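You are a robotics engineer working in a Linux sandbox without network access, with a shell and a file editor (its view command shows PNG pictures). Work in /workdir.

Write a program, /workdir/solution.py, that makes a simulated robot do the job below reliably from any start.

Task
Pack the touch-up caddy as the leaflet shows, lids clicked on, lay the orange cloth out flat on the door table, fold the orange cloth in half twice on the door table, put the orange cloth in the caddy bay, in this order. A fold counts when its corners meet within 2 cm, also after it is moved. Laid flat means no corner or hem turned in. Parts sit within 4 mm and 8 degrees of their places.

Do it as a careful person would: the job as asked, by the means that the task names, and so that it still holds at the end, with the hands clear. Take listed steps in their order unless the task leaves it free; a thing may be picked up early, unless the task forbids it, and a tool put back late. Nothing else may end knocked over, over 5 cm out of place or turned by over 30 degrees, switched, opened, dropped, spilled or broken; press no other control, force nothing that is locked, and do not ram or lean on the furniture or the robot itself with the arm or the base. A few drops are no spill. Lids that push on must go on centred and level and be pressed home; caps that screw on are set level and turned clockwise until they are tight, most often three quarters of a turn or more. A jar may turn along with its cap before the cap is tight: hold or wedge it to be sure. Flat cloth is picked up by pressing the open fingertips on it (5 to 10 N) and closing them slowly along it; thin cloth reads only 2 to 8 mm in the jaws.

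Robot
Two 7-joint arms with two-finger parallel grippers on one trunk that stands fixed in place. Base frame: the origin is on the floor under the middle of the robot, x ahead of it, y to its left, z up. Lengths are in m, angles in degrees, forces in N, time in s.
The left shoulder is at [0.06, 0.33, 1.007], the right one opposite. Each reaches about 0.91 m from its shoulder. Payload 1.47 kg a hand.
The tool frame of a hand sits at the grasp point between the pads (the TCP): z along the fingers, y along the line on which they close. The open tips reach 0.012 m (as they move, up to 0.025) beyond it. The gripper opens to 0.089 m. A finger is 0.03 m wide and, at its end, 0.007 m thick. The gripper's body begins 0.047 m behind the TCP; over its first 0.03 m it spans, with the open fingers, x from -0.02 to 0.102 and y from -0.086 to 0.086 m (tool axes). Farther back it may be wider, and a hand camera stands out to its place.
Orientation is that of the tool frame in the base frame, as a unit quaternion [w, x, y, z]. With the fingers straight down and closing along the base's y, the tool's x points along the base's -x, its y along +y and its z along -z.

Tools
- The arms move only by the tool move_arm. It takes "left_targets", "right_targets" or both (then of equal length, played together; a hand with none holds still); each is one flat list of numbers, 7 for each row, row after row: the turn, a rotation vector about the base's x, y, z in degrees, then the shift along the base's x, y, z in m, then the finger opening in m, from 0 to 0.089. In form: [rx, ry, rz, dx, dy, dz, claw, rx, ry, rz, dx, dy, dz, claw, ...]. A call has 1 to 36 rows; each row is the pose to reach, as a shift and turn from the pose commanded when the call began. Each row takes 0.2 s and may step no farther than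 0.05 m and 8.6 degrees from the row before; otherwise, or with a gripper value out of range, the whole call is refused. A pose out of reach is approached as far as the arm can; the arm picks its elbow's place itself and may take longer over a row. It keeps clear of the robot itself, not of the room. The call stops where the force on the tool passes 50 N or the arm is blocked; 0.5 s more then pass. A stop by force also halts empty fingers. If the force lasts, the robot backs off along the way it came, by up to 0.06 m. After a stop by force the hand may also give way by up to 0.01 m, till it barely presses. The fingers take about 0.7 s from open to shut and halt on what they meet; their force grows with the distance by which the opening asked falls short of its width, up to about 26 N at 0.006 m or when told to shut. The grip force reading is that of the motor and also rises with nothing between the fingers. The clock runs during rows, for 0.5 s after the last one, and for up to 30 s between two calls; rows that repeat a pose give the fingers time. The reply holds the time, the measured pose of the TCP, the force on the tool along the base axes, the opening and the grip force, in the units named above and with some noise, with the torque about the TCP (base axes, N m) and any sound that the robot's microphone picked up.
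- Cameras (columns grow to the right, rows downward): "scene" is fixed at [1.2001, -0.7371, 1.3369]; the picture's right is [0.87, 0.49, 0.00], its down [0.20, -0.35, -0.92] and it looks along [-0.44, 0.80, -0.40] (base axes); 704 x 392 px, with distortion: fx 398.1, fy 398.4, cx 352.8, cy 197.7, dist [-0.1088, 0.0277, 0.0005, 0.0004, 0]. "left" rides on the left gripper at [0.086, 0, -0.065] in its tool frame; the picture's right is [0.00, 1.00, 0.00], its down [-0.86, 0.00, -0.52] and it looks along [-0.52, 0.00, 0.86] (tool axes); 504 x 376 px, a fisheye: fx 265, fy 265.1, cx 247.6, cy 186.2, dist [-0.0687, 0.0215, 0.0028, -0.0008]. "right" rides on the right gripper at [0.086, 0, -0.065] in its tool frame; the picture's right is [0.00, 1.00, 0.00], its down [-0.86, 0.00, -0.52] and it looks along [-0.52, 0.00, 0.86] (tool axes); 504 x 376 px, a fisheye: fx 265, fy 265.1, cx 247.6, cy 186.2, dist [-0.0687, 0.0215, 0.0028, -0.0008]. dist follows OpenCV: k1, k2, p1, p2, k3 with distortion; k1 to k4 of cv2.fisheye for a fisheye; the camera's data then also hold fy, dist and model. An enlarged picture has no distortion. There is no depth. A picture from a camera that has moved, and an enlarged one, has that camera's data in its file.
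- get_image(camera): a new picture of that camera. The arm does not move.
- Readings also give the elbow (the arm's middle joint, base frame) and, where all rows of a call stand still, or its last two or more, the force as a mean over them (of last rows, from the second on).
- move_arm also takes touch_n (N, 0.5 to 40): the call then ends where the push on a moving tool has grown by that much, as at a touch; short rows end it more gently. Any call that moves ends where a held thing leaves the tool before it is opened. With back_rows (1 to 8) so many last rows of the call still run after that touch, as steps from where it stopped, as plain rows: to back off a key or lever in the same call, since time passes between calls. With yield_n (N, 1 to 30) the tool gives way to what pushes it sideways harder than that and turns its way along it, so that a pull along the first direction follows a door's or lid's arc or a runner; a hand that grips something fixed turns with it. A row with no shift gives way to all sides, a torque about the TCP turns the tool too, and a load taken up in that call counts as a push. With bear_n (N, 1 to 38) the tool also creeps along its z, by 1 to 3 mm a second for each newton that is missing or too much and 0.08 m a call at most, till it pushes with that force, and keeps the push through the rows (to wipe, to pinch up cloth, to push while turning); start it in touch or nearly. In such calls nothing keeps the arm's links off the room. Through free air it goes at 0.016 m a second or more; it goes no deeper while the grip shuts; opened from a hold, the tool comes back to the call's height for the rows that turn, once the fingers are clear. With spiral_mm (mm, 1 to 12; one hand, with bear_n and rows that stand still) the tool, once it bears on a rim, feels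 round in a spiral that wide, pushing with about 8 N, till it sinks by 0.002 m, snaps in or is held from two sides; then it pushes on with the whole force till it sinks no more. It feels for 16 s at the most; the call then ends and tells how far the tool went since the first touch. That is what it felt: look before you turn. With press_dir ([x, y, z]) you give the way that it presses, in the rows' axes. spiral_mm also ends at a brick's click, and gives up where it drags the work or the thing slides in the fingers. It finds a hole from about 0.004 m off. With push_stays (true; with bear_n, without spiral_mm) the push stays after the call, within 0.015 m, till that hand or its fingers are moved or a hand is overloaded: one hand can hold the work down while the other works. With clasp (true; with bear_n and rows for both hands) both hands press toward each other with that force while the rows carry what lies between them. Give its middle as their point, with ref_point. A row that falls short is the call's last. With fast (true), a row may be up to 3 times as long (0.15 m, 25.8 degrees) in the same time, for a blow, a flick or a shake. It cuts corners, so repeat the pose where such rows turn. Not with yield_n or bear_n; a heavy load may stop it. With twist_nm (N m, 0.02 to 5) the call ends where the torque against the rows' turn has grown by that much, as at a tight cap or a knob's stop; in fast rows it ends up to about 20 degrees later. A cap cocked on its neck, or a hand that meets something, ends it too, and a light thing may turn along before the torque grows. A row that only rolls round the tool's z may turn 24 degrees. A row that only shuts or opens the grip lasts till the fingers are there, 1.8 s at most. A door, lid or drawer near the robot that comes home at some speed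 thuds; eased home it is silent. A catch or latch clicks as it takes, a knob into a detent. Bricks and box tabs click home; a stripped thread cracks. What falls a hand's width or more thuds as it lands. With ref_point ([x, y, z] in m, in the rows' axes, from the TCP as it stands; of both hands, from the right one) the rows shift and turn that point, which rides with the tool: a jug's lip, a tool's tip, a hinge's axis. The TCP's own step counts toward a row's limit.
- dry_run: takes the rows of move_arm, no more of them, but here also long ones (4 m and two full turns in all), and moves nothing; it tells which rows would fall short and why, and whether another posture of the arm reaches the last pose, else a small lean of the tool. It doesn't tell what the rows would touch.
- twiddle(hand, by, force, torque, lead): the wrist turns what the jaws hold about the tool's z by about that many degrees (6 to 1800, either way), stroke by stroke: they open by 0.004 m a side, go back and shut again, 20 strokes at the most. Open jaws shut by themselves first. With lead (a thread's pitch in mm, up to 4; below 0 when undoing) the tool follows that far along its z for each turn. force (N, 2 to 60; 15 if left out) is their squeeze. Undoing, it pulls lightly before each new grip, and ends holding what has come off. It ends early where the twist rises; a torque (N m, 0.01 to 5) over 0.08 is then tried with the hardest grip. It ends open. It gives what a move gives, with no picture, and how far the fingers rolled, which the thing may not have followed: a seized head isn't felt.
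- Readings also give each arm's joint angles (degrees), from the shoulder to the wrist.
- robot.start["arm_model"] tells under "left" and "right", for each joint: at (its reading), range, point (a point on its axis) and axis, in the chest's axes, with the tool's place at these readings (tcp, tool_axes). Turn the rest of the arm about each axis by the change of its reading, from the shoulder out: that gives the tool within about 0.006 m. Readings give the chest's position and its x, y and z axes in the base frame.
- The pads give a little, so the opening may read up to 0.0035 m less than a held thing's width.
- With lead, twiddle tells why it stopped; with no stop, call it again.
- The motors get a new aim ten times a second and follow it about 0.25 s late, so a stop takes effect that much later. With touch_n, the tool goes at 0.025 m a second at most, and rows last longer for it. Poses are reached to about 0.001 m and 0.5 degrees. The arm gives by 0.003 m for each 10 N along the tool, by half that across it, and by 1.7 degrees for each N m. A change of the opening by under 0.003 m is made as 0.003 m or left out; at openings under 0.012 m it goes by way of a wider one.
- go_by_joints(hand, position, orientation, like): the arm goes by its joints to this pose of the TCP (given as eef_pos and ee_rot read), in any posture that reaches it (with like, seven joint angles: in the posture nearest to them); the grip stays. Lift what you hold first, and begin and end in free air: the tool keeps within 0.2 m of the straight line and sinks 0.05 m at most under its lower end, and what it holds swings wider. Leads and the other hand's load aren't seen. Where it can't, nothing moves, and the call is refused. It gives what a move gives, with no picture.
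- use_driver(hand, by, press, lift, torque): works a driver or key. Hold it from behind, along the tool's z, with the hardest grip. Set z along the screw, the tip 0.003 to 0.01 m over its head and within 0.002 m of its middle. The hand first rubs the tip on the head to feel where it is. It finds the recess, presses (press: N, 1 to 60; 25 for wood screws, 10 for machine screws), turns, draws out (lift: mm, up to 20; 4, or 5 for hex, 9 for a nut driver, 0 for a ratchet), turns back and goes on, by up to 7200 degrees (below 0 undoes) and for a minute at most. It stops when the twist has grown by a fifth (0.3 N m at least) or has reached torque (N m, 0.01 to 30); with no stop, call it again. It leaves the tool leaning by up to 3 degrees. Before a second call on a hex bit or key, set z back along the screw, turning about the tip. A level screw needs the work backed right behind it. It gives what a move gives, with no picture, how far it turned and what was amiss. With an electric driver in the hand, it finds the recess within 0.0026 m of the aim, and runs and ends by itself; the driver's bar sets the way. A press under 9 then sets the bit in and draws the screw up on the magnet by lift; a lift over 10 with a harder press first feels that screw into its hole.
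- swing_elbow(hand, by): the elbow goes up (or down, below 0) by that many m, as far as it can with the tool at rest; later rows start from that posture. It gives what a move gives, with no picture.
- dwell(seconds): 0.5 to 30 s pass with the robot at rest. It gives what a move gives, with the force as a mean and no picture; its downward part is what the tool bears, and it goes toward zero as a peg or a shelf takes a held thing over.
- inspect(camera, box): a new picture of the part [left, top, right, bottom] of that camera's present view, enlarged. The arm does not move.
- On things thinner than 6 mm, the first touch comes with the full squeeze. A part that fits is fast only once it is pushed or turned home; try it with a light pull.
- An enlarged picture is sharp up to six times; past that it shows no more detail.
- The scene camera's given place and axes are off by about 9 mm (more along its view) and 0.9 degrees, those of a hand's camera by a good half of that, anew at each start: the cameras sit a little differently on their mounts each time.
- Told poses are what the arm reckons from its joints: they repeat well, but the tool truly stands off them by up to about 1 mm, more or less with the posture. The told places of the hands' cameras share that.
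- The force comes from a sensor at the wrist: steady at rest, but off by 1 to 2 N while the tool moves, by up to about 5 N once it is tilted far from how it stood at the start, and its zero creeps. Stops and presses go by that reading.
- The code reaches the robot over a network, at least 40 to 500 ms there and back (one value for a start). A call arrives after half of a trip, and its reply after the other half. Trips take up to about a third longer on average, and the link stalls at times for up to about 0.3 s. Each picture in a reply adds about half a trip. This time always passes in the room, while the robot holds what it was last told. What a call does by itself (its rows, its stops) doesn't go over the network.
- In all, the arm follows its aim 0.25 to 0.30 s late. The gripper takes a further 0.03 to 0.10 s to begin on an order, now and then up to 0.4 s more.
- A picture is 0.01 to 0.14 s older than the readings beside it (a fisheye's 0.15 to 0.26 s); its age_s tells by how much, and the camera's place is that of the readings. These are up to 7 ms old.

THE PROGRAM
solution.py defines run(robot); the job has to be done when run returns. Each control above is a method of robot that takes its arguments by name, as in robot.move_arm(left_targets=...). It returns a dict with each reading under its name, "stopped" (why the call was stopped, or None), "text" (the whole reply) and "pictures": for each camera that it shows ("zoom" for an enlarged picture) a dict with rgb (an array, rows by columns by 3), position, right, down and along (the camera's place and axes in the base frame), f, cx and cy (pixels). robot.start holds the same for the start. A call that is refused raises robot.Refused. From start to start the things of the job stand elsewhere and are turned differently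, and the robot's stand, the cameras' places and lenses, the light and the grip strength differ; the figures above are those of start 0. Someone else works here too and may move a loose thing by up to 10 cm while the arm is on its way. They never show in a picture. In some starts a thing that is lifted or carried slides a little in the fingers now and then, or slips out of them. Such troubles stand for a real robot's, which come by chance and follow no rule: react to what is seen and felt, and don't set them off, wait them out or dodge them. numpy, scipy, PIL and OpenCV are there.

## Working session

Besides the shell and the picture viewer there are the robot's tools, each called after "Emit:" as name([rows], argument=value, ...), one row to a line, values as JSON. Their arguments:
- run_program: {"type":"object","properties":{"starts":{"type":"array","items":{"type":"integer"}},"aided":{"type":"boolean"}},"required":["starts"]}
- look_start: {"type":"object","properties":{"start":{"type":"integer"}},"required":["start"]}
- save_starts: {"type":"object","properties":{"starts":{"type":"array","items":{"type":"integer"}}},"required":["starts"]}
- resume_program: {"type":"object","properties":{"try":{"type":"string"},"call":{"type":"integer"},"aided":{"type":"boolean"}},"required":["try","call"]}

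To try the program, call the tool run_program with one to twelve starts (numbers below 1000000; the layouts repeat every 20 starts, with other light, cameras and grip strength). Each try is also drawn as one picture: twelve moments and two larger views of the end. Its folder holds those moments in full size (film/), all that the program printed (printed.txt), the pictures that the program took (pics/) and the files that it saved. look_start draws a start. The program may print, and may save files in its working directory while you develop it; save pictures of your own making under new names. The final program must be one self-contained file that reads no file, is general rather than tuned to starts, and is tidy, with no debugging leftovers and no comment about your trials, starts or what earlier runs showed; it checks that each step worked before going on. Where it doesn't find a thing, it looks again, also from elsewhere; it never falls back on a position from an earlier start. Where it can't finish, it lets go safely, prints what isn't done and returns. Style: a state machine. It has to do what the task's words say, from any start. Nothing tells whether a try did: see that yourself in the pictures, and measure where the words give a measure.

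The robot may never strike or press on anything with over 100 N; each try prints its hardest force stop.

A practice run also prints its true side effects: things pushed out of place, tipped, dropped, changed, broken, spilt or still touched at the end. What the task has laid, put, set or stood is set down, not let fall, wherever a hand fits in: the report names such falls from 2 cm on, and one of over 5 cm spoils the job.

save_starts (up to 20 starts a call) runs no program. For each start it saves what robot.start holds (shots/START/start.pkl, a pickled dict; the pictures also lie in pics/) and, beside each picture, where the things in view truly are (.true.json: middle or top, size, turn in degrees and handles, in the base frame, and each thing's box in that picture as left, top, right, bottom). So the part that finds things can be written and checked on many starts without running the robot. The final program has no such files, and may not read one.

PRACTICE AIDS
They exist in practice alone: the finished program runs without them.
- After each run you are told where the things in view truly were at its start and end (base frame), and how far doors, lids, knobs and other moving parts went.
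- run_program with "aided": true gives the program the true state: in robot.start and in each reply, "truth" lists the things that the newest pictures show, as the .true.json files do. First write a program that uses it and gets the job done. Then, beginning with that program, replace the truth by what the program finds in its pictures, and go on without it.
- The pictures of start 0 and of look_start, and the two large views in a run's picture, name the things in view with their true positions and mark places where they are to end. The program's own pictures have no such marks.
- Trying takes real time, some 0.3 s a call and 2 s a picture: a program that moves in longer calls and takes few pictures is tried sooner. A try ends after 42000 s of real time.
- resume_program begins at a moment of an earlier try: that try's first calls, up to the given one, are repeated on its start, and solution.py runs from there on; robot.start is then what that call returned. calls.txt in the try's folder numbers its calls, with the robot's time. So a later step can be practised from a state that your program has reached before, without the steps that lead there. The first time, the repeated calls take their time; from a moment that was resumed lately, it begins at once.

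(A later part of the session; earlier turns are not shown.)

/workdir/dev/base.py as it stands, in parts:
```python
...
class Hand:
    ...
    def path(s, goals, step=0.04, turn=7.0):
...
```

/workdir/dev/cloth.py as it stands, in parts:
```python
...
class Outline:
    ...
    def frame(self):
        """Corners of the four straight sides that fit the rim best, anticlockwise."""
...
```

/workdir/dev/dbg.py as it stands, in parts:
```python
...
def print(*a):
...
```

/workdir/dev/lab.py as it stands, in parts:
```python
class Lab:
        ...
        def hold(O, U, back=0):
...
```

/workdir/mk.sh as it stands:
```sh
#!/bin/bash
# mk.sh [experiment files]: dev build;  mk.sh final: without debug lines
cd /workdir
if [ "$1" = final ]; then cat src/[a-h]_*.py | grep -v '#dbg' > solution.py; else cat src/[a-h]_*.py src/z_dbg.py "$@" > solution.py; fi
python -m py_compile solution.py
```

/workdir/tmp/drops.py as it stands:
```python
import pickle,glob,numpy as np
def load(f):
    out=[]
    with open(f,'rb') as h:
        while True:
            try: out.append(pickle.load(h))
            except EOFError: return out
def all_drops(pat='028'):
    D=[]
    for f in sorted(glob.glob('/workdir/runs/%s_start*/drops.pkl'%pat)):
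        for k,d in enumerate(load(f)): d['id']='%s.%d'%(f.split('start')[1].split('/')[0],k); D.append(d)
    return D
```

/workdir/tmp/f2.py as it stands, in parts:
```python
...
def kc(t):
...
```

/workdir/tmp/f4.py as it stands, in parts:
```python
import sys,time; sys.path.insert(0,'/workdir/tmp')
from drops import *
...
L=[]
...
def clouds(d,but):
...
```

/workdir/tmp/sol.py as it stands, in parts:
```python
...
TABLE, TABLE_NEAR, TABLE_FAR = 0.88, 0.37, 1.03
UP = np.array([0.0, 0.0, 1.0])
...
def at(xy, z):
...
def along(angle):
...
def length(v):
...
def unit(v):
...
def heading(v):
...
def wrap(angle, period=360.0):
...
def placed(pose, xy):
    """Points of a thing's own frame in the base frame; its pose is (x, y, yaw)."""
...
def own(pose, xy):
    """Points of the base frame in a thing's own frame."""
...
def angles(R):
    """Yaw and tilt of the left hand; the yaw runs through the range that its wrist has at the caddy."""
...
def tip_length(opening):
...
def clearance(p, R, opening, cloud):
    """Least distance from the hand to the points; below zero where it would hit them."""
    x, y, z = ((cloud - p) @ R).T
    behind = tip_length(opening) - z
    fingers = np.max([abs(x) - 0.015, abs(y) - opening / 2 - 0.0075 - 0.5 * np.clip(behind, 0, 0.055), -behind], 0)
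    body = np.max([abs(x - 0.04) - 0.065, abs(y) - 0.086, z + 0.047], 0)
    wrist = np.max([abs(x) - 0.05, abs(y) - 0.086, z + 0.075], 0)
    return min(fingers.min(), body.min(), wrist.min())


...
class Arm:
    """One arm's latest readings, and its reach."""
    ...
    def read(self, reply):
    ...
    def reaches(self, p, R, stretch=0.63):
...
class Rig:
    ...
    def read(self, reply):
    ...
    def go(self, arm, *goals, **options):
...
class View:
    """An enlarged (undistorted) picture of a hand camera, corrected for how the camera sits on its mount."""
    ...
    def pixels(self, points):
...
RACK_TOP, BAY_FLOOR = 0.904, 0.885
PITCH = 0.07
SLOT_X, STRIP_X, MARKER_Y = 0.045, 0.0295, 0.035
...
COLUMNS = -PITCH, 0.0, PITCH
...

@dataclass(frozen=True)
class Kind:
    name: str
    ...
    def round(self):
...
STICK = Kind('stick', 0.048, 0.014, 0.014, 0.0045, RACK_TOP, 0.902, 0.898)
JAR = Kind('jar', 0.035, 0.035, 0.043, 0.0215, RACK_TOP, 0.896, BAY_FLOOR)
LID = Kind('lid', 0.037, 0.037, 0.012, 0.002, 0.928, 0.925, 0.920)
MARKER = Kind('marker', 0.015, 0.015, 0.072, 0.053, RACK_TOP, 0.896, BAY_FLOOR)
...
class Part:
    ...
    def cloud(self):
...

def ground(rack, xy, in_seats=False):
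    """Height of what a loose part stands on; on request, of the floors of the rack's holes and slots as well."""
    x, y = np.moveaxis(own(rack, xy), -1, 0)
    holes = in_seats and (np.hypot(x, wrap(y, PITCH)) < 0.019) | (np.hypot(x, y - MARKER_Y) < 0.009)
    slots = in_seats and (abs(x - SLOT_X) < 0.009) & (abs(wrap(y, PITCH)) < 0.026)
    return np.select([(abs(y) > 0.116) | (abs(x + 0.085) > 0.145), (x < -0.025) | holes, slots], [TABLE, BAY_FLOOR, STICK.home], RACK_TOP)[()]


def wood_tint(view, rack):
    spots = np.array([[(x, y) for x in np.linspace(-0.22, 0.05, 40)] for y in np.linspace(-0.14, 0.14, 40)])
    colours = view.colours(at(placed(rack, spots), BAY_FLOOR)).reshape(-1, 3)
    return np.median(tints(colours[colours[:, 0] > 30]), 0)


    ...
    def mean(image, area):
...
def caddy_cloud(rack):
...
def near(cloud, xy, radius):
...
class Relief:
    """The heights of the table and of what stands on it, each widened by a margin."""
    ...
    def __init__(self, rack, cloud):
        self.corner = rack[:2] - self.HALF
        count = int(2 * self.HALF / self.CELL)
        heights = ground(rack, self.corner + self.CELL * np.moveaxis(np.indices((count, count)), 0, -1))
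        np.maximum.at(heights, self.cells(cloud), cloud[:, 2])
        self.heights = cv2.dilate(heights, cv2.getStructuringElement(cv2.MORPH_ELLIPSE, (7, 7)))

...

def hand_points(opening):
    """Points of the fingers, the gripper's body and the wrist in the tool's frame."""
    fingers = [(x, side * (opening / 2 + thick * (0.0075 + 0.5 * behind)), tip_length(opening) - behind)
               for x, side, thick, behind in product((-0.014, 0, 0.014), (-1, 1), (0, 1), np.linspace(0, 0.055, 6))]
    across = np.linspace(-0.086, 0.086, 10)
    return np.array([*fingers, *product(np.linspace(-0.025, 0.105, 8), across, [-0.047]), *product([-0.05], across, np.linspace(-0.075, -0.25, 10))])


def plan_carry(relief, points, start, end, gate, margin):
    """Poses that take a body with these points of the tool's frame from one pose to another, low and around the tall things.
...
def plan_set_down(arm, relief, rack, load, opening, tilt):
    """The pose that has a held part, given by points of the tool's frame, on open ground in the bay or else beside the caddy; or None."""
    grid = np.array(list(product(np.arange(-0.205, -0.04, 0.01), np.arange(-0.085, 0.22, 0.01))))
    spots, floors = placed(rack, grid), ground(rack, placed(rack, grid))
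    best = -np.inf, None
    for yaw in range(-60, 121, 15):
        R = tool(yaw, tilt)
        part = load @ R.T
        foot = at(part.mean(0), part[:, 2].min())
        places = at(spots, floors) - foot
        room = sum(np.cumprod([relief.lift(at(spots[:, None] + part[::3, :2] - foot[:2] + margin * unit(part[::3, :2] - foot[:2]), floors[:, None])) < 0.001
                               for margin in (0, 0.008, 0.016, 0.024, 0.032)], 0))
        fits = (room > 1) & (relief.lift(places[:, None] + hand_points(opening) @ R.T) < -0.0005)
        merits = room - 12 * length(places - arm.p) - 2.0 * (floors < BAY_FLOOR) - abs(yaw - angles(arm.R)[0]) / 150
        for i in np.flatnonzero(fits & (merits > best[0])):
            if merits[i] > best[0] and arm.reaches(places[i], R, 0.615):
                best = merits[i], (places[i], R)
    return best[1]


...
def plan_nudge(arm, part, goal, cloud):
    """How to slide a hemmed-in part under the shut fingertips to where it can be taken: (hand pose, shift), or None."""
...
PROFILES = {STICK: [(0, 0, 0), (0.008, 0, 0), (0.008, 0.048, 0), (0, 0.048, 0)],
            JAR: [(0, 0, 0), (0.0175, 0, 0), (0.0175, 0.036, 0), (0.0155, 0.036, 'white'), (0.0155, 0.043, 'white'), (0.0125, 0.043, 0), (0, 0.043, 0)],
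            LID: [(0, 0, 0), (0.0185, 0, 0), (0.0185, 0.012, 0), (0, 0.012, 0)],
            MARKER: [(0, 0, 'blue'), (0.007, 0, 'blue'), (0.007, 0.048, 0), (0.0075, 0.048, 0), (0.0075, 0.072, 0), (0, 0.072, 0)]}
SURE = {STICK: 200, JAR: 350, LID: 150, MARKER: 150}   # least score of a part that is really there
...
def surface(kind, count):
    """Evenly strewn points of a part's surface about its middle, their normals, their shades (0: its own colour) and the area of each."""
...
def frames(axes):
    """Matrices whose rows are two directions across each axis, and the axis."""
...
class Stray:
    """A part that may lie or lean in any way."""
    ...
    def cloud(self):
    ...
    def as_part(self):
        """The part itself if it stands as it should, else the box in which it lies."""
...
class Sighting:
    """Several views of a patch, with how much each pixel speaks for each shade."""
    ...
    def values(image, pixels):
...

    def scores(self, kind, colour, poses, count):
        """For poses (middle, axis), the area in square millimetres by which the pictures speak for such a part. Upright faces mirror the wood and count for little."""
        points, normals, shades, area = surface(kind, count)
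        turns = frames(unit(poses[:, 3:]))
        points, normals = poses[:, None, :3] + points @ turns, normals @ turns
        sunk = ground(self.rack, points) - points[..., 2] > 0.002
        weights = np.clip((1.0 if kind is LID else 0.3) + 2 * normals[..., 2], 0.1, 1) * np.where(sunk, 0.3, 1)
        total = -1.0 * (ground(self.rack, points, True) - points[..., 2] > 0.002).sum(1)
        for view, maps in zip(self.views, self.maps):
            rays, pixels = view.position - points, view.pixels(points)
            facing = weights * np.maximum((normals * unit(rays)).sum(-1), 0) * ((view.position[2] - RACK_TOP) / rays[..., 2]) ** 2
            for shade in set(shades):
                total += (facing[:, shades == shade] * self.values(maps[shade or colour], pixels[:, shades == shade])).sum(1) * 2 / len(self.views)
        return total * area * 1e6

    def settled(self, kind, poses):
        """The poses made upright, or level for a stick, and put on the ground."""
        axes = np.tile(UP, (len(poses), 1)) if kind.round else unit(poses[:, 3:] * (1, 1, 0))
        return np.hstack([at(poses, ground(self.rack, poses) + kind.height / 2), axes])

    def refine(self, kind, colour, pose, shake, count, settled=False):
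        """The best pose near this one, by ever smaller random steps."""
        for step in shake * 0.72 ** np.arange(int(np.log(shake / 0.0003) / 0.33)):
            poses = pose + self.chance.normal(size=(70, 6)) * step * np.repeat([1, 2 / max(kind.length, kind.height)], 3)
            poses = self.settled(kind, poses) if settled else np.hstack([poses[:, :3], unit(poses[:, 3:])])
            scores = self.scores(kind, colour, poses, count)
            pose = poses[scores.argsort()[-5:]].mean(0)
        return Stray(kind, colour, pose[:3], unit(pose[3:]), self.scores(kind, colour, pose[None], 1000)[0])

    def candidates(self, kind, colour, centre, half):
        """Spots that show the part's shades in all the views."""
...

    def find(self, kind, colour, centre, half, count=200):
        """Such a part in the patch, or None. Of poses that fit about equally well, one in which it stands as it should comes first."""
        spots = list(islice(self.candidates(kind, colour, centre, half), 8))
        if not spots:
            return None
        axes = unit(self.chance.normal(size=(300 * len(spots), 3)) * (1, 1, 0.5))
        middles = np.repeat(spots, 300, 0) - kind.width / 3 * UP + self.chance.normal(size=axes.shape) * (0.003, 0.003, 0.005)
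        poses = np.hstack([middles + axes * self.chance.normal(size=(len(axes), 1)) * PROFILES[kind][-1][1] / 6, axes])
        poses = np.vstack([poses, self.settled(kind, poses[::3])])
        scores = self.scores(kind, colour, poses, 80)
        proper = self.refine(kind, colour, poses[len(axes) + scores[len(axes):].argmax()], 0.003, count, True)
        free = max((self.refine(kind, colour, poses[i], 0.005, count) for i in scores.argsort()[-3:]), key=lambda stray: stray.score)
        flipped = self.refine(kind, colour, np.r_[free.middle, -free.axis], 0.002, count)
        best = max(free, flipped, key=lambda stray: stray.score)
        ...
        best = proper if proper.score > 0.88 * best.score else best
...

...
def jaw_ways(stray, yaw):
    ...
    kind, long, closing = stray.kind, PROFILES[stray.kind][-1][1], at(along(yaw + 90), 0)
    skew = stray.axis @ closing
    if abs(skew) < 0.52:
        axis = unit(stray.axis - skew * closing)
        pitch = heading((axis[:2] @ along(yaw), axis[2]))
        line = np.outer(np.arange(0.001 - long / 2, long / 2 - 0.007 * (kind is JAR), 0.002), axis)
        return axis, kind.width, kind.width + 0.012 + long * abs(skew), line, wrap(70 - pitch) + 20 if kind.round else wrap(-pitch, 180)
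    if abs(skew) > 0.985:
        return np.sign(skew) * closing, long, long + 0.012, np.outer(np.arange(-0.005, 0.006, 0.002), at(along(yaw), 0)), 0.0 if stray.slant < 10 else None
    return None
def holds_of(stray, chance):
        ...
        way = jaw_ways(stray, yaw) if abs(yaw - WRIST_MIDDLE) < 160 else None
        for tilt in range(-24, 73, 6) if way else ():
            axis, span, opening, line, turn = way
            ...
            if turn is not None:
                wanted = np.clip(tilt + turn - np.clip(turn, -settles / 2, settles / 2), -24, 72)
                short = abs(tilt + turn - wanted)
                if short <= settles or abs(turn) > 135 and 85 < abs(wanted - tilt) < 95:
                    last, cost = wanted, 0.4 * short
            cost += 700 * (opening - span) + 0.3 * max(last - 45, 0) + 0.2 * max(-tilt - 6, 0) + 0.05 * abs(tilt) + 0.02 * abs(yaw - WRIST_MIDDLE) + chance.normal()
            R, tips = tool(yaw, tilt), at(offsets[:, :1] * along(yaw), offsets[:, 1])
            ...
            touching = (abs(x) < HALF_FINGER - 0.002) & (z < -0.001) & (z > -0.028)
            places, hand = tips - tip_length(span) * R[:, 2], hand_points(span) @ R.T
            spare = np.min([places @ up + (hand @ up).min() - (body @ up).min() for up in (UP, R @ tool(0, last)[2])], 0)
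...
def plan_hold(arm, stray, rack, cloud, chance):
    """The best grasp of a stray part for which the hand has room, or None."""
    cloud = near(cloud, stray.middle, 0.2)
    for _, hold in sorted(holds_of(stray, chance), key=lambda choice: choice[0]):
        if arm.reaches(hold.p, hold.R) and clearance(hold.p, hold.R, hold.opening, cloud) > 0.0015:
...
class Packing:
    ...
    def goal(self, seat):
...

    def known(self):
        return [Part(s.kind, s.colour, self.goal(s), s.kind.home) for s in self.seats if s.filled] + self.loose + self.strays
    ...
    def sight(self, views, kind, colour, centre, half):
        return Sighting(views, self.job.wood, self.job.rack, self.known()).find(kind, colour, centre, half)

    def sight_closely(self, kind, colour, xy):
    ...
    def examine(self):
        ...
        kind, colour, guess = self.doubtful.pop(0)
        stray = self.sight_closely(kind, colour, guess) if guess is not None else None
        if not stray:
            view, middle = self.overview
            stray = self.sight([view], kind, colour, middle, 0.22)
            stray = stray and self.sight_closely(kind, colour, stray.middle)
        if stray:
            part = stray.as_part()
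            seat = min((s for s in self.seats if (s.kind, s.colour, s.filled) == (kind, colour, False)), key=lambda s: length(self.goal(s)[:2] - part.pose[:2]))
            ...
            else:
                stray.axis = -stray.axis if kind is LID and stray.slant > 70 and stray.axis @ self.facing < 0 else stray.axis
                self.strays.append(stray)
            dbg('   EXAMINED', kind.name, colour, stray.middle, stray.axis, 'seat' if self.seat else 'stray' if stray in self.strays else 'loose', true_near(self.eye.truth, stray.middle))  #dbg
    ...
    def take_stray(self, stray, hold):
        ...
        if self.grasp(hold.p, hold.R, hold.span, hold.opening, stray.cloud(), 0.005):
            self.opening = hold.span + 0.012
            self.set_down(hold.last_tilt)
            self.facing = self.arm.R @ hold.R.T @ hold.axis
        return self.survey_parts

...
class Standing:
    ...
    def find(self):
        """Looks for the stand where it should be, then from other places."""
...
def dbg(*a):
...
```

```bash
cd /workdir/tmp; cat > f6.py <<'E'
import sys; sys.path.insert(0,'/workdir/tmp')
from f4 import *
rows=[]
for id_,name in (('44.2','sage touch-up jar'),('47.4','white touch-up jar'),('44.0','white wax stick')):
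    d=[d for d in all_drops() if d['id']==id_][0]; views=[View(p,d['mount']) for p in d['pics'][3:]]
    t=[t for t in d['things'] if t['name']==name][0]; kind,c=kc(t); ctr=np.array(t['centre']); L.clear()
    S=Sighting(views,d['wood'],d['rack'],clouds(d,t)); b=S.find(kind,c,ctr+(.004,-.005,0),.03); print(L, t['yaw'],t['tilt'],t['centre'])
    ax=at(along(t['yaw']),0)
    for a in (ax,-ax,at(along(t['yaw']+90),0),at(along(t['yaw']-90),0),UP): print(a.round(2), round(S.refine(kind,c,np.r_[ctr,a],.001,400).score),end='; ')
    print(); ims=[]
    for v,m in zip(views,S.maps):
        im=v.picture['rgb'][...,::-1].copy(); cv2.polylines(im,[cv2.convexHull(v.pixels(b.cloud()).round().astype(np.int32))],True,(0,255,255),1)
        lk=np.dstack([(m[c][:-1,:-1]+.5)*255]*3).astype(np.uint8); u=v.pixels(ctr).astype(int)
        for i in (im,lk): ims.append(cv2.resize(np.pad(i,((200,200),(200,200),(0,0)))[u[1]+50:u[1]+350,u[0]+50:u[0]+350],(220,220),interpolation=cv2.INTER_AREA))
    rows.append(np.hstack(ims))
cv2.imwrite('z.png',np.vstack(rows))
E
python f6.py | sed 's/  */ /g'
```

```text
[(' find', 'jar', 'sage', (707, array([0.575, 0.647, 0.906]), 176), (263, array([0.576, 0.646, 0.906]), 0))] 123.0 90 [0.578, 0.65, 0.903]
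[-0.54 0.84 0. ] 563; [ 0.54 -0.84 -0. ] 523; [-0.84 -0.54 0. ] 780; [0.84 0.54 0. ] 1191; [0. 0. 1.] 261; 
[(' find', 'jar', 'white', (655, array([0.663, 0.611, 0.917]), 124), (354, array([0.652, 0.611, 0.925]), 0))] 93.0 0 [0.654, 0.611, 0.906]
[-0.05 1. 0. ] -179; [ 0.05 -1. -0. ] -276; [-1. -0.05 0. ] -307; [1. 0.05 0. ] -150; [0. 0. 1.] 956; 
[(' find', 'stick', 'white', (415, array([0.666, 0.62 , 0.91 ]), 15), (410, array([0.666, 0.617, 0.911]), 0))] 83.0 33 [0.664, 0.616, 0.905]
[0.12 0.99 0. ] 314; [-0.12 -0.99 -0. ] 289; [-0.99 0.12 0. ] -208; [ 0.99 -0.12 0. ] -209; [0. 0. 1.] 196; 
```

View /workdir/tmp/z.png

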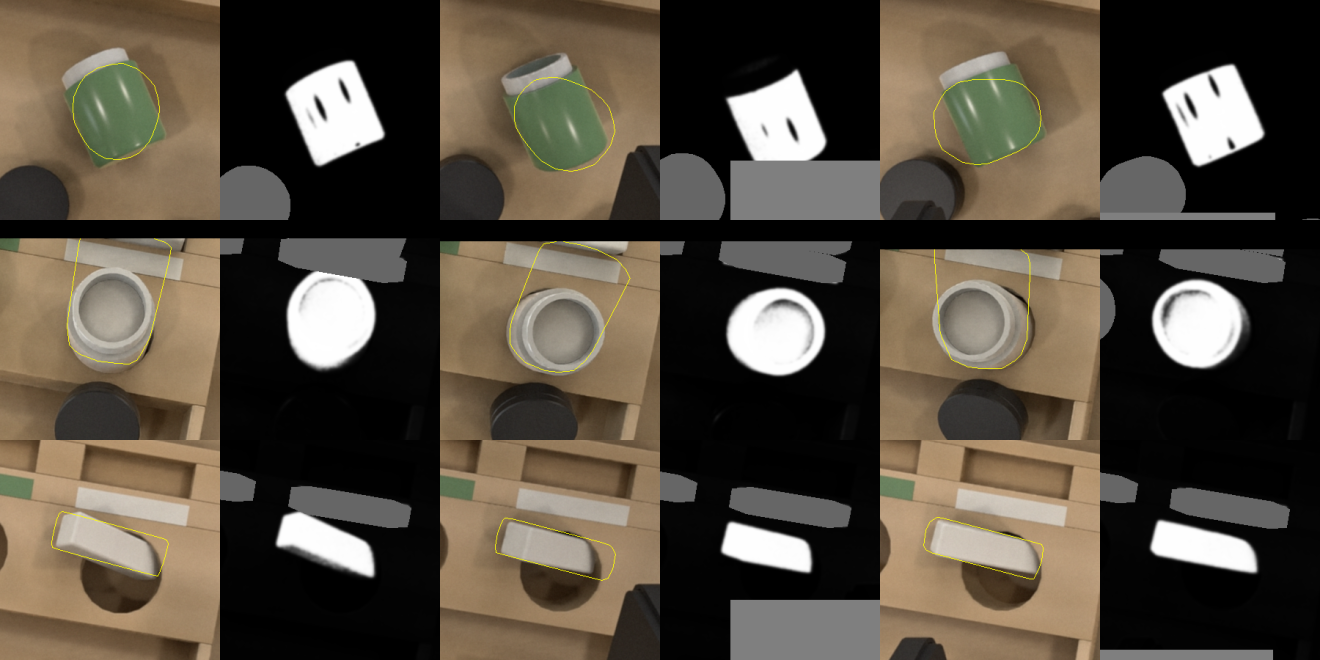

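```bash
cd /workdir; python - <<'E'
def sub(path, old, new, count=1):
    s=open(path).read(); assert s.count(old)>=1, (path, old[:60]); open(path,'w').write(s.replace(old,new,count))
f='src/c_strays.py'
s=open(f).read()
def between(s, a, b, new):
    i=s.index(a); j=s.index(b) if b else len(s); return s[:i]+new+s[j:]
s=between(s,"    def scores(","    def settled",'''    def scores(self, kind, colour, poses, count):
        """For poses (middle, axis), the area in square millimetres by which the pictures speak for such a part. Upright faces mirror the wood and count for little."""
        points, normals, shades, area = surface(kind, count)
        turns = frames(unit(poses[:, 3:]))
        points, normals = poses[:, None, :3] + points @ turns, normals @ turns
        weights = np.clip((1.0 if kind is LID else 0.3) + 2 * normals[..., 2], 0.1, 1)
        total = -1.0 * (ground(self.rack, points, 0.005) - points[..., 2] > 0.002).sum(1)
        for view, maps in zip(self.views, self.maps):
            rays, pixels = view.position - points, view.pixels(points)
            hidden = (points[..., 2] < RACK_TOP) & (ground(self.rack, points + rays * (RACK_TOP - points[..., 2:]) / rays[..., 2:], 0.0) == RACK_TOP)
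            facing = weights * ~hidden * np.maximum((normals * unit(rays)).sum(-1), 0) * ((view.position[2] - RACK_TOP) / rays[..., 2]) ** 2
            for shade in set(shades):
                total += (facing[:, shades == shade] * self.values(maps[shade or colour], pixels[:, shades == shade])).sum(1) * 2 / len(self.views)
        return total * area * 1e6

''')
s=between(s,"    def find(","@dataclass\nclass Hold",'''    def strewn(self, kind, spots, count):
        """Random poses about each of the spots."""
        axes = unit(self.chance.normal(size=(count * len(spots), 3)) * (1, 1, 0.6))
        middles = np.repeat(spots, count, 0) + self.chance.normal(size=axes.shape) * 0.003
        return np.hstack([middles + axes * self.chance.normal(size=(len(axes), 1)) * PROFILES[kind][-1][1] / 8, axes])

    def find(self, kind, colour, centre, half, homes=()):
        """Such a part in the patch, or None. Of poses that fit about equally well, those in its seats come first, then one that stands as it should."""
        spots = [spot - kind.width / 3 * UP for spot in islice(self.candidates(kind, colour, centre, half), 8)]
        if not spots:
            return None
        fits = []
        for _ in range(3):
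            poses = self.strewn(kind, spots, 400)
            fits += [self.refine(kind, colour, poses[i], 0.005) for i in self.scores(kind, colour, poses, 80).argsort()[-2:]]
            best = max(fits, key=lambda stray: stray.score)
            fits.append(self.refine(kind, colour, np.r_[best.middle, -best.axis], 0.002))
            spots = [best.middle]
        best = max(fits, key=lambda stray: stray.score)
        best.axis = -best.axis if kind in (LID, STICK) and best.axis[2] < 0 else best.axis
        likely = [Stray(kind, colour, home[:3], home[3:], self.scores(kind, colour, home[None], 1000)[0]) for home in homes]
        likely.append(self.refine(kind, colour, np.r_[best.middle, best.axis], 0.004, True))
        dbg('    find', kind.name, colour, *[(round(s.score), s.middle, round(s.slant)) for s in (best, *likely[::-1])])  #dbg
        best = next((stray for stray in likely if stray.score > 0.91 * best.score), best)
        return best if best.score > SURE[kind] else None


''')
s=s.replace("def refine(self, kind, colour, pose, shake, count, settled=False):","def refine(self, kind, colour, pose, shake, settled=False):").replace("scores = self.scores(kind, colour, poses, count)\n            pose","scores = self.scores(kind, colour, poses, 200)\n            pose")
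open(f,'w').write(s)
s=open('src/c_parts.py').read()
s=between(s,"def ground(","def wood_tint",'''def ground(rack, xy, play=None):
    """Height of what a loose part stands on. With a play, the rack's holes, that much wider, and its slots count as well."""
    x, y = np.moveaxis(own(rack, xy), -1, 0)
    holes = play is not None and (np.hypot(x, wrap(y, PITCH)) < 0.0185 + play) | (np.hypot(x, y - MARKER_Y) < 0.008 + play)
    slots = play is not None and (abs(x - SLOT_X) < 0.009) & (abs(wrap(y, PITCH)) < 0.026)
    return np.select([(abs(y) > 0.116) | (abs(x + 0.085) > 0.145), (x < -0.025) | holes, slots], [TABLE, BAY_FLOOR, STICK.home], RACK_TOP)[()]


''')
open('src/c_parts.py','w').write(s)
E
./mk.sh; cp solution.py tmp/sol.py; cd tmp; time python f4.py
```

```text
42.4 lid black NONE
S jar sage 44.2 tilt 90 z-3 free 1194/91 dz 0 e1 proper 266 e5 r 0.22
S jar sage 45.2 tilt 90 z-6 free 1162/89 dz 0 e1 proper 211 e4 r 0.18
S jar sage 56.2 tilt 90 z-1 free 1068/90 dz -1 e1 proper 240 e5 r 0.22
S jar walnut 42.3 tilt 90 z-5 free 722/90 dz 0 e1 proper 31 e5 r 0.04
S jar walnut 56.3 tilt 90 z-3 free 908/93 dz 0 e0 proper 219 e6 r 0.24
S jar white 41.3 tilt 90 z-7 free 1364/90 dz -1 e1 proper 959 e3 r 0.70
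S jar white 42.4 tilt 0 z12 free 1031/7 dz 0 e0 proper 912 e11 r 0.88
S jar white 51.2 tilt 90 z-4 free 1433/90 dz 0 e1 proper 920 e4 r 0.64
S jar white 53.4 tilt 90 z-5 free 1118/89 dz 0 e1 proper 737 e4 r 0.66
S lid black 44.4 tilt 0 z18 free 956/7 dz 0 e0 proper 751 e18 r 0.79
S lid black 47.4 tilt 34 z-4 free 761/51 dz 1 e2 proper 642 e9 r 0.84
S lid black 47.5 tilt 180 z0 free 556/12 dz 2 e3 proper 561 e1 r 1.01
S marker walnut 42.6 tilt 77 z-4 free 702/79 dz 0 e1 proper -222 e23 r -0.32
S marker walnut 43.6 tilt 89 z-2 free 765/89 dz 0 e1 proper -231 e33 r -0.30
S stick sage 41.1 tilt 33 z-19 free 568/33 dz 0 e1 proper 471 e6 r 0.83
S stick sage 42.1 tilt 90 z0 free 547/1 dz 0 e1 proper 545 e0 r 1.00
S stick white 44.0 tilt 33 z-19 free 544/35 dz 0 e1 proper 412 e6 r 0.76
S stick white 45.0 tilt 33 z-19 free 511/38 dz 2 e2 proper 412 e7 r 0.81
r jar walnut 44.4 tilt 0 z-19 free -203/179 dz 0 e1 proper -284 e19 r 1.40
r jar white 47.4 tilt 0 z-19 free 955/1 dz 0 e1 proper 325 e19 r 0.34
r jar white 56.3 tilt 0 z0 free 794/10 dz 1 e2 proper 799 e0 r 1.01
r lid black 42.4 tilt 0 z0 free 353/46 dz 10 e10 proper 334 e1 r 0.95
r lid black 42.6 tilt 180 z0 free -50/73 dz 11 e12 proper -267 e1 r 5.34
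r stick walnut 44.4 tilt 0 z-6 free 578/6 dz 2 e3 proper 560 e6 r 0.97
real	0m19.640s
user	0m32.369s
sys	0m0.690s
```

```bash
cd /workdir; python - <<'E'
def sub(path, old, new, count=1):
    s=open(path).read(); assert s.count(old)>=1, (path, old[:60]); open(path,'w').write(s.replace(old,new,count))
f='src/f_pack.py'
sub(f,'''        return Sighting(views, self.job.wood, self.job.rack, self.known()).find(kind, colour, centre, half)
''','''        axis = UP if kind.round else at(along(self.job.rack[2] + 90), 0)
        homes = [np.r_[self.middle(seat), axis] for seat in self.free_seats(kind, colour)]
        return Sighting(views, self.job.wood, self.job.rack, self.known()).find(kind, colour, centre, half, homes)
''')
sub(f,"    def known(self):",'''    def middle(self, seat):
        """Where the middle of a part is that has fallen into the seat."""
        return at(self.goal(seat), seat.kind.home + seat.kind.height / 2 + 0.002 * (seat.kind is LID))

    def free_seats(self, kind, colour):
        return [seat for seat in self.seats if seat.kind is kind and seat.colour == colour and not seat.filled]

    def known(self):''')
s=open(f).read()
i=s.index("        stray = self.sight_closely(kind, colour, guess) if guess"); j=s.index("            else:\n                stray.axis = -stray.axis if kind is LID")
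s=s[:i]+'''
        def spots():
            view, middle = self.overview
            far = self.sight([view], kind, colour, middle, 0.22)
            return [xy for xy in (guess, far and far.middle) if xy is not None] + [self.goal(seat) for seat in self.free_seats(kind, colour)]

        stray = next(filter(None, (self.sight_closely(kind, colour, xy) for xy in spots())), None)
        if stray:
            part = stray.as_part()
            seat = min(self.free_seats(kind, colour), key=lambda seat: length(self.middle(seat) - stray.middle))
            if stray.slant < 7 and length(self.middle(seat) - stray.middle) < 0.003:
                self.seat = seat
            elif stray.slant < 0.5 and abs(part.foot - ground(self.job.rack, part.pose)) < 0.001:
                self.loose.append(part)
'''+s[j:]
s=s.replace('''
        def spots():
            view, middle = self.overview
            far = self.sight([view], kind, colour, middle, 0.22)
            return [xy for xy in (guess, far and far.middle) if xy is not None] + [self.goal(seat) for seat in self.free_seats(kind, colour)]

        stray = next(filter(None, (self.sight_closely(kind, colour, xy) for xy in spots())), None)
''','''        view, middle = self.overview
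        far = self.sight([view], kind, colour, middle, 0.22)
        spots = [xy for xy in (guess, far and far.middle) if xy is not None] + [self.goal(seat) for seat in self.free_seats(kind, colour)]
        stray = next(filter(None, (self.sight_closely(kind, colour, xy) for xy in spots)), None)
''')
s=s.replace('''            self.opening = hold.span + 0.012
''','''            self.opening = hold.span + 0.012
            if stray.kind is STICK and 20 < stray.slant < 70:   # its lower end may be under the rim of a hole
                self.rig.go(self.arm, (self.arm.p + at(0.01 * along(heading(hold.axis)), 0.01), None), step=0.005)
''')
open(f,'w').write(s)
E
./mk.sh; cp solution.py tmp/sol.py; cd tmp; python f3.py | sed 's/  */ /g'
```

```text
41.1 stick sage sc 567 tilt 33/33 err 1.5 own [-0. 6.] | hold [74. 6.]->-15 open 26 tip [2. 8. 1.] 0.3s | spot [-65. 5.] yaw 105 rise 11 maxh 33 n 7 0.4s
41.3 jar white sc 1363 tilt 90/89 err 1.7 own [-153. 53.] | hold [112. -18.]->63 open 47 tip [ 2. -4. -3.] 0.4s | spot [-165. 65.] yaw 15 rise 82 maxh 15 n 23 0.4s
42.1 stick sage sc 545 tilt 90/0 err 0.6 own [-50. 9.] | hold [64. 6.]->6 open 26 tip [ -7. -14. -3.] 0.1s | spot [-65. 15.] yaw 90 rise 0 maxh 25 n 5 0.3s
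42.3 jar walnut sc 722 tilt 90/90 err 1.4 own [-67. 75.] | hold [149. -6.]->72 open 68 tip [-3. 2. -1.] 0.6s | spot [-75. -35.] yaw 90 rise 77 maxh 15 n 22 0.4s
42.4 jar white sc 1030 tilt 0/7 err 1.0 own [-77. -65.] | hold [34. 12.]->12 open 47 tip [ 3. 2. -5.] 0.9s | spot [-75. 5.] yaw 30 rise 82 maxh 24 n 6 0.3s
42.6 marker walnut sc 702 tilt 77/78 err 1.1 own [-91. 15.] | hold [ 40. -18.]->59 open 27 tip [ 0. 0. -3.] 0.3s | spot [-75. 35.] yaw 45 rise 89 maxh 14 n 22 0.4s
43.6 marker walnut sc 764 tilt 89/89 err 1.0 own [-78. 26.] | hold [192. -18.]->70 open 27 tip [ 4. 1. -1.] 0.2s | spot [-75. 45.] yaw 60 rise 89 maxh 15 n 25 0.4s
44.0 stick white sc 544 tilt 33/34 err 1.7 own [ 9. -65.] | hold [83. 0.]->-22 open 26 tip [1. 8. 3.] 0.3s | spot [-65. 15.] yaw 120 rise 12 maxh 33 n 10 0.4s
44.2 jar sage sc 1193 tilt 90/91 err 1.2 own [-77. -31.] | hold [ 34. -12.]->71 open 47 tip [ 0. 0. -3.] 0.3s | spot [-75. -45.] yaw 75 rise 82 maxh 15 n 24 0.4s
44.4 lid black sc 956 tilt 0/6 err 0.9 own [-2. 72.] NO HOLD 0.3s nudge False
45.0 stick white sc 510 tilt 33/38 err 2.5 own [ 7. -65.] | hold [87. 0.]->-24 open 26 tip [ 0. 4. -1.] 0.4s | spot [-65. 5.] yaw -59 rise 14 maxh 31 n 21 0.4s
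45.2 jar sage sc 1161 tilt 90/88 err 1.1 own [-70. -46.] | hold [16. -6.]->72 open 47 tip [-0. 0. -3.] 0.3s | spot [-75. -45.] yaw 75 rise 79 maxh 15 n 22 0.5s
47.4 lid black sc 761 tilt 34/50 err 2.6 own [-41. -72.] | hold [-0. 18.]->-20 open 49 tip [ 0. 0. -3.] 0.2s | spot [-75. -55.] yaw -45 rise 77 maxh 15 n 12 0.4s
47.5 lid black sc 560 tilt 180/0 err 2.0 own [-53. 60.] | hold [0. 0.]->0 open 49 tip [ 0. 0. -3.] 0.2s | spot [-75. 55.] yaw 0 rise 90 maxh 12 n 3 0.4s
51.2 jar white sc 1433 tilt 90/89 err 1.8 own [-65. -69.] | hold [181. -6.]->72 open 47 tip [ 0. 0. -3.] 0.2s | spot [-75. -45.] yaw 90 rise 78 maxh 15 n 22 0.3s
53.4 jar white sc 1117 tilt 90/88 err 1.4 own [-65. -74.] | hold [181. -6.]->72 open 47 tip [ 0. 0. -1.] 0.5s | spot [-75. -35.] yaw 90 rise 79 maxh 16 n 22 0.5s
56.2 jar sage sc 1067 tilt 90/89 err 1.6 own [-66. -4.] | hold [179. -6.]->72 open 47 tip [ 0. 0. -3.] 0.3s | spot [-75. -35.] yaw 90 rise 78 maxh 15 n 22 0.4s
56.3 jar walnut sc 908 tilt 90/92 err 0.8 own [-150. 50.] | hold [123. -6.]->72 open 68 tip [ 2. -3. -3.] 0.5s | spot [-145. 175.] yaw -15 rise 74 maxh 53 n 22 0.5s
```

```bash
cd /workdir; python - <<'E'
def sub(path, old, new, count=1):
    s=open(path).read(); assert s.count(old)>=1, (path, old[:60]); open(path,'w').write(s.replace(old,new,count))
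f='src/c_strays.py'
sub(f,"0.3 * max(last - 45, 0) + 0.2 * max(-tilt - 6, 0)","0.5 * max(last - 45, 0) + 0.1 * max(-tilt - 6, 0)")
sub(f,"""    cloud = near(cloud, stray.middle, 0.2)
""","""    inside = (cloud - stray.middle) @ frames(stray.axis).T
    cloud = near(cloud[(length(inside[:, :2]) > stray.kind.width / 2 + 0.002) | (abs(inside[:, 2]) > PROFILES[stray.kind][-1][1] / 2 + 0.002)], stray.middle, 0.2)
""")
E
./mk.sh; cp solution.py tmp/sol.py; cd tmp; cat > f7.py <<'E'
import sys,time; sys.path.insert(0,'/workdir/tmp')
from sol import *
import sol
from multiprocessing import Pool
sol.dbg=lambda *a:None
def one(case):
    name,kind,xy,z,axis,yc,others=case; rack=np.array([.655,yc+.18,0.]); arm=Arm('left')
    b=Stray(kind,'x',at(placed(rack,xy),z),unit(np.array(axis,float)),0)
    cloud=np.vstack([caddy_cloud(rack)]+[Part(k,'x',at(placed(rack,p),0),f).cloud() for k,p,f in others]); t0=time.time(); out=name
    h=plan_hold(arm,b,rack,cloud,np.random.default_rng(0))
    if not h: n=plan_nudge(arm,b.as_part(),b.as_part().pose,cloud); return out+' NO HOLD %.1fs nudge %s'%(time.time()-t0, n and n[1])
    arm.p,arm.R=h.p,h.R; b.axis=h.axis; load=(b.cloud()-h.p)@h.R; rel=Relief(rack,cloud); t1=time.time()
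    e=plan_set_down(arm,rel,rack,load,h.span+.012,h.last_tilt)
    out+=' | hold %s->%d open %d tip %s %.1fs'%(angles(h.R).round(),h.last_tilt,h.opening*1e3,((h.p+tip_length(h.span)*h.R[:,2]-b.middle)*1e3).round(),t1-t0)
    if not e: return out+' NO SPOT'
    r=plan_carry(rel,np.vstack([load,hand_points(h.span)]),(h.p,h.R),e,(h.p+e[0])[:2]/2,.012); ax=e[1]@h.R.T@h.axis
    return out+' | spot %s yaw %d rise %d maxh %d reach %d'%((own(rack,e[0]+e[1]@load.mean(0))*1e3).round(),angles(e[1])[0],np.degrees(np.arcsin(np.clip(ax[2],-1,1))),1e3*max((p+load@R.T)[:,2].min()-.885 for p,R in r),sum(not arm.reaches(p,R,.642) for p,R in r))
M=(MARKER,(-.155,-.034),.885); J=[(JAR,(0,y),.885) for y in COLUMNS]; LD=[(LID,(-.125,y),.885) for y in COLUMNS]; JB=[(JAR,(-.185,y),.885) for y in COLUMNS]
C=[('far stick',STICK,(.031,.19),.887,(1,-.07,0),.5,[M]+LD+JB),('farther',STICK,(.06,.21),.887,(0,1,0),.5,[M]+LD+JB),('farthest',STICK,(.07,.21),.887,(1,1,0),.5,[M]+LD+JB),
('flipped lid',LID,(-.075,.04),.891,(0,0,-1),.45,[M]+J),('rim lid',LID,(-.075,.04),.9035,(1,1,0),.45,[M]+J),('lid on jar',LID,(0,.07),.928,(0,0,1),.5,[M]+J),
('jar at rack',JAR,(-.043,0),.9025,(0,1,0),.45,[M]+LD+JB[:2]),('jar at near wall',JAR,(-.206,.07),.9025,(0,-1,0),.45,[M]+LD+JB[:2]),('jar corner',JAR,(-.043,.088),.9025,(0,1,0),.5,[M]+LD+JB[:2]),('jar neck at rack',JAR,(-.047,0),.9025,(1,0,0),.5,[M]+LD+JB[:2]),('jar foot at rack',JAR,(-.047,0),.9025,(-1,0,0),.4,[M]+LD+JB[:2]),
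('jar on rack',JAR,(0.005,0.035),.9215,(0,1,0),.5,[M]+LD+JB[:2]),('jar beyond',JAR,(0.1,0.035),.8975,(0,1,0),.5,[M]+LD+JB[:2]),('jar upside down',JAR,(-.07,0.035),.9065,(0,0,-1),.5,[M]+LD+JB[:2]),('jar wrong hole',JAR,(0,0.07),.9065,(0,0,1),.5,[M]+LD+JB[:2]),
('marker at rack',MARKER,(-.033,0),.8925,(0,1,0),.45,J),('marker corner',MARKER,(-.033,.073),.8925,(0,1,0),.45,J),('marker side wall',MARKER,(-.12,-.102),.8925,(1,0,0),.4,J),('marker free',MARKER,(-.12,0),.8925,(-1,-.7,0),.4,J),('marker free2',MARKER,(-.12,0),.8925,(0,-1,0),.5,J),('stick on end',STICK,(-.07,0),.909,(0,0,1),.5,[M]+LD+JB)]
if __name__=='__main__': print('\n'.join(Pool(2).map(one,C)))
E
python f7.py | sed 's/  */ /g'; python f3.py | sed 's/  */ /g' | grep "jar\|44.4" | cut -d'|' -f2,3
```

```text
far stick NO HOLD 0.3s nudge None
farther NO HOLD 0.3s nudge None
farthest NO HOLD 0.3s nudge None
flipped lid | hold [45. -6.]->-6 open 49 tip [-8. -8. -1.] 0.3s | spot [-85. 35.] yaw 45 rise -89 maxh 12 reach 0
rim lid | hold [ 75. -12.]->66 open 55 tip [ 1. 4. -3.] 0.2s | spot [-125. 55.] yaw 90 rise 78 maxh 24 reach 0
lid on jar | hold [30. 12.]->12 open 49 tip [ 7. 4. -1.] 0.3s | spot [-85. 45.] yaw 30 rise 89 maxh 55 reach 0
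jar at rack | hold [ 0. 12.]->12 open 54 tip [ 0. 0. -3.] 0.6s | spot [-65. -5.] yaw 0 rise 0 maxh 27 reach 0
jar at near wall | hold [-60. -6.]->72 open 68 tip [-2. 3. -1.] 0.6s | spot [-185. 175.] yaw -30 rise 78 maxh 31 reach 0
jar corner NO HOLD 1.1s nudge [-0.015 -0.026 0. ]
jar neck at rack | hold [ 0. -6.]->72 open 47 tip [-0. 0. -3.] 0.4s | spot [-75. -35.] yaw 90 rise 77 maxh 29 reach 0
jar foot at rack | hold [180. -6.]->72 open 47 tip [ 0. 0. -3.] 0.5s | spot [-75. -25.] yaw 90 rise 77 maxh 31 reach 0
jar on rack | hold [90. 24.]->24 open 47 tip [ 0. 4. -3.] 0.3s | spot [-65. 35.] yaw 90 rise 0 maxh 31 reach 0
jar beyond | hold [ 0. 30.]->30 open 54 tip [ 4. 0. -3.] 0.3s | spot [-45. 185.] yaw 15 rise 0 maxh 31 reach 3
jar upside down | hold [-60. -18.]->72 open 47 tip [ 2. -3. -11.] 0.7s | spot [-55. 195.] yaw -15 rise 0 maxh 31 reach 9
jar wrong hole | hold [30. 12.]->12 open 47 tip [3. 2. 3.] 0.7s | spot [-65. 35.] yaw 30 rise 89 maxh 31 reach 0
marker at rack | hold [0. 6.]->6 open 83 tip [-8. 0. -3.] 0.2s | spot [-75. 5.] yaw 0 rise 0 maxh 30 reach 0
marker corner NO HOLD 0.4s nudge [-0.015 -0.026 0. ]
marker side wall | hold [90. -6.]->-6 open 83 tip [ 0. 8. -3.] 0.2s | spot [-115. -55.] yaw 90 rise 0 maxh 30 reach 0
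marker free | hold [-115. -18.]->71 open 63 tip [ 2. 4. -1.] 0.1s | spot [-85. -45.] yaw -59 rise 89 maxh 15 reach 0
marker free2 | hold [-90. -18.]->71 open 27 tip [ 0. 4. -1.] 0.2s | spot [-85. -45.] yaw -59 rise 89 maxh 15 reach 0
stick on end | hold [90. 54.]->-24 open 26 tip [ 0. 4. -3.] 0.7s | spot [-75. -45.] yaw 90 rise 12 maxh 14 reach 0
 hold [112. -24.]->57 open 47 tip [ 2. -4. -3.] 0.2s | spot [-175. 55.] yaw 90 rise 82 maxh 15 n 23 0.3s
 hold [149. -6.]->72 open 68 tip [-3. 2. -1.] 0.3s | spot [-75. -35.] yaw 90 rise 77 maxh 15 n 22 0.3s
 hold [34. 12.]->12 open 47 tip [ 3. 2. -5.] 0.6s | spot [-75. 5.] yaw 30 rise 82 maxh 24 n 6 0.3s
 hold [ 34. -12.]->71 open 47 tip [ 0. 0. -3.] 0.2s | spot [-75. -45.] yaw 75 rise 82 maxh 15 n 24 0.3s
 hold [58. 36.]->36 open 50 tip [4. 7. 3.] 0.2s | spot [-85. 45.] yaw 60 rise 86 maxh 54 n 7 0.3s
 hold [ 16. -12.]->68 open 47 tip [ 0. 0. -5.] 0.2s | spot [-75. -45.] yaw 75 rise 82 maxh 15 n 23 0.3s
 hold [181. -6.]->72 open 47 tip [ 0. 0. -3.] 0.2s | spot [-75. -45.] yaw 90 rise 78 maxh 15 n 22 0.3s
 hold [181. -6.]->72 open 47 tip [ 0. 0. -1.] 0.3s | spot [-75. -35.] yaw 90 rise 79 maxh 16 n 22 0.3s
 hold [179. -6.]->72 open 47 tip [ 0. 0. -3.] 0.3s | spot [-75. -35.] yaw 90 rise 78 maxh 15 n 22 0.3s
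 hold [123. -6.]->72 open 68 tip [ 2. -3. -3.] 0.3s | spot [-145. 175.] yaw -15 rise 74 maxh 53 n 22 0.3s
```

```bash
cd /workdir; python - <<'E'
def sub(path, old, new, count=1):
    s=open(path).read(); assert s.count(old)>=1, (path, old[:60]); open(path,'w').write(s.replace(old,new,count))
f='src/c_strays.py'
sub(f,"stray.middle, 0.2)\n","stray.middle, 0.35)\n")
sub(f,"    skew = stray.axis @ closing\n","    skew, high = stray.axis @ closing, 0.004 * (kind is STICK and stray.slant < 45) * UP   # a stick has flat sides\n")
sub(f,"line = np.outer(np.arange(0.001","line = high + np.outer(np.arange(0.001")
sub(f,"long + 0.012, np.outer(","long + 0.012, high + np.outer(")
sub(f,"for tilt in range(-24, 73, 6) if way else ():","for tilt in range(-24, 61 if yaw < 60 else 43, 6) if way else ():")
sub(f,"""                wanted = np.clip(tilt + turn - np.clip(turn, -settles / 2, settles / 2), -24, 72)
                short = abs(tilt + turn - wanted)
                if short <= settles or abs(turn) > 135 and 85 < abs(wanted - tilt) < 95:
                    last, cost = wanted, 0.4 * short
""","""                aim, slack = (turn, settles) if abs(turn) < 135 else (turn - 88 * np.sign(turn), 4)
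                wanted = np.clip(tilt + aim - np.clip(aim, -slack / 2, slack / 2), -24, 72)
                if abs(tilt + aim - wanted) <= slack:
                    last, cost = wanted, 0.4 * abs(tilt + turn - wanted)
""")
sub(f,"hand_points(span) @ R.T","hand_points(span, False) @ R.T")
f='src/c_parts.py'
sub(f,'''def hand_points(opening):
    """Points of the fingers, the gripper's body and the wrist in the tool's frame."""''','''def hand_points(opening, with_joint=True):
    """Points of the fingers, the gripper's body, the wrist and its joint in the tool's frame."""''')
sub(f,"""    return np.array([*fingers, *product(np.linspace(-0.025, 0.105, 8), across, [-0.047]), *product([-0.05], across, np.linspace(-0.075, -0.25, 10))])""",
"""    body = [*product(np.linspace(-0.025, 0.105, 8), across, [-0.047]), *product([-0.05], across, np.linspace(-0.075, -0.25, 10))]
    return np.array(fingers + body + list(product([-0.12], 0.7 * across, (-0.22, -0.25, -0.28))) * with_joint)""")
sub(f,"""        heights = ground(rack, self.corner + self.CELL * np.moveaxis(np.indices((count, count)), 0, -1))
""","""        grid = self.corner + self.CELL * np.moveaxis(np.indices((count, count)), 0, -1)
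        heights = np.where(grid[..., 0] > TABLE_NEAR - 0.01, ground(rack, grid), 0.0)
""")
sub(f,"for yaw in range(-60, 121, 15):","for yaw in range(-45, 61 if tilt > 40 else 121, 15):")
sub('src/a_motion.py',"    return min(fingers.min(), body.min(), wrist.min())","""    joint = np.max([abs(x + 0.035) - 0.085, abs(y) - 0.065, z + 0.21], 0)
    return np.min([fingers, body, wrist, joint])""")
E
./mk.sh; cp solution.py tmp/sol.py; cd tmp; python f7.py | sed 's/  */ /g'; python f3.py | sed 's/  */ /g' | grep "jar\|marker" | cut -d'|' -f2,3
```

```text
far stick NO HOLD 0.2s nudge None
farther NO HOLD 0.2s nudge None
farthest NO HOLD 0.2s nudge None
flipped lid | hold [75. 0.]->0 open 49 tip [ 0. 0. -3.] 0.3s | spot [-85. 35.] yaw 75 rise -90 maxh 12 reach 0
rim lid | hold [ 15. -12.]->66 open 55 tip [ 4. 1. -3.] 0.2s | spot [-65. 15.] yaw 0 rise 77 maxh 36 reach 0
lid on jar | hold [45. 12.]->12 open 49 tip [ 6. 6. -1.] 0.3s | spot [-85. 45.] yaw 45 rise 89 maxh 55 reach 0
jar at rack | hold [ 0. -6.]->-6 open 54 tip [-0. 0. -3.] 0.3s | spot [-65. -5.] yaw 0 rise 0 maxh 27 reach 0
jar at near wall | hold [-60. -6.]->72 open 68 tip [-2. 3. -1.] 0.4s | spot [-185. 175.] yaw -30 rise 78 maxh 31 reach 0
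jar corner NO HOLD 0.9s nudge [-0.015 -0.026 0. ]
jar neck at rack | hold [ 0. -6.]->72 open 47 tip [-0. 0. -3.] 0.4s | spot [-65. 195.] yaw -15 rise 77 maxh 31 reach 0
jar foot at rack | hold [180. -6.]->72 open 47 tip [ 0. 0. -3.] 0.4s | spot [-65. 195.] yaw -15 rise 77 maxh 31 reach 0
jar on rack | hold [90. 24.]->24 open 47 tip [ 0. 4. -3.] 0.2s | spot [-65. 35.] yaw 90 rise 0 maxh 31 reach 0
jar beyond | hold [ 0. 30.]->30 open 54 tip [ 4. 0. -3.] 0.2s | spot [-45. 185.] yaw 15 rise 0 maxh 31 reach 3
jar upside down | hold [120. -24.]->66 open 47 tip [-2. 3. -9.] 0.7s | spot [-65. 185.] yaw -15 rise 0 maxh 31 reach 12
jar wrong hole | hold [45. 12.]->12 open 47 tip [3. 3. 3.] 0.7s | spot [-65. 35.] yaw 45 rise 89 maxh 31 reach 0
marker at rack | hold [0. 6.]->6 open 83 tip [-8. 0. -3.] 0.2s | spot [-75. 5.] yaw 0 rise 0 maxh 30 reach 0
marker corner NO HOLD 0.5s nudge [-0.015 -0.026 0. ]
marker side wall | hold [-90. 6.]->6 open 83 tip [ 0. 8. -3.] 0.2s | spot [-115. -45.] yaw -45 rise 0 maxh 30 reach 0
marker free | hold [185. -18.]->71 open 63 tip [ 4. 0. -1.] 0.2s | spot [-85. 45.] yaw 60 rise 89 maxh 15 reach 0
marker free2 | hold [-90. -18.]->71 open 27 tip [ 0. 4. -1.] 0.2s | spot [-85. -15.] yaw -15 rise 89 maxh 15 reach 0
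stick on end | hold [-45. 54.]->-24 open 26 tip [ 3. -3. -1.] 0.9s | spot [-75. 15.] yaw -45 rise 12 maxh 14 reach 0
 hold [112. -24.]->57 open 47 tip [ 2. -4. -3.] 0.2s | spot [-165. 55.] yaw 30 rise 82 maxh 18 n 23 0.2s
 hold [149. -6.]->72 open 68 tip [-3. 2. -1.] 0.5s | spot [-65. 185.] yaw -15 rise 77 maxh 31 n 23 0.3s
 hold [34. 6.]->6 open 47 tip [ 0. -0. -5.] 0.5s | spot [-75. 5.] yaw 30 rise 82 maxh 24 n 6 0.3s
 hold [ 40. -18.]->59 open 27 tip [ 0. 0. -3.] 0.2s | spot [-75. 35.] yaw 45 rise 89 maxh 14 n 22 0.2s
 hold [192. -18.]->70 open 27 tip [ 4. 1. -1.] 0.1s | spot [-75. 45.] yaw 60 rise 89 maxh 15 n 25 0.2s
 hold [ 34. -12.]->71 open 47 tip [ 0. 0. -3.] 0.2s | spot [-145. 175.] yaw -15 rise 81 maxh 31 n 24 0.2s
 hold [ 16. -12.]->68 open 47 tip [ 0. 0. -5.] 0.2s | spot [-135. 175.] yaw 0 rise 82 maxh 31 n 23 0.2s
 hold [181. -6.]->72 open 47 tip [ 0. 0. -3.] 0.2s | spot [-65. -15.] yaw 0 rise 78 maxh 26 n 26 0.2s
 hold [181. -6.]->72 open 47 tip [ 0. 0. -1.] 0.2s | spot [-65. -15.] yaw 0 rise 79 maxh 19 n 26 0.2s
 hold [179. -6.]->72 open 47 tip [ 0. 0. -3.] 0.2s | spot [-65. 195.] yaw -15 rise 78 maxh 31 n 27 0.2s
 hold [123. -6.]->72 open 68 tip [ 2. -3. -3.] 0.3s | spot [-145. 175.] yaw -15 rise 74 maxh 53 n 22 0.2s
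```

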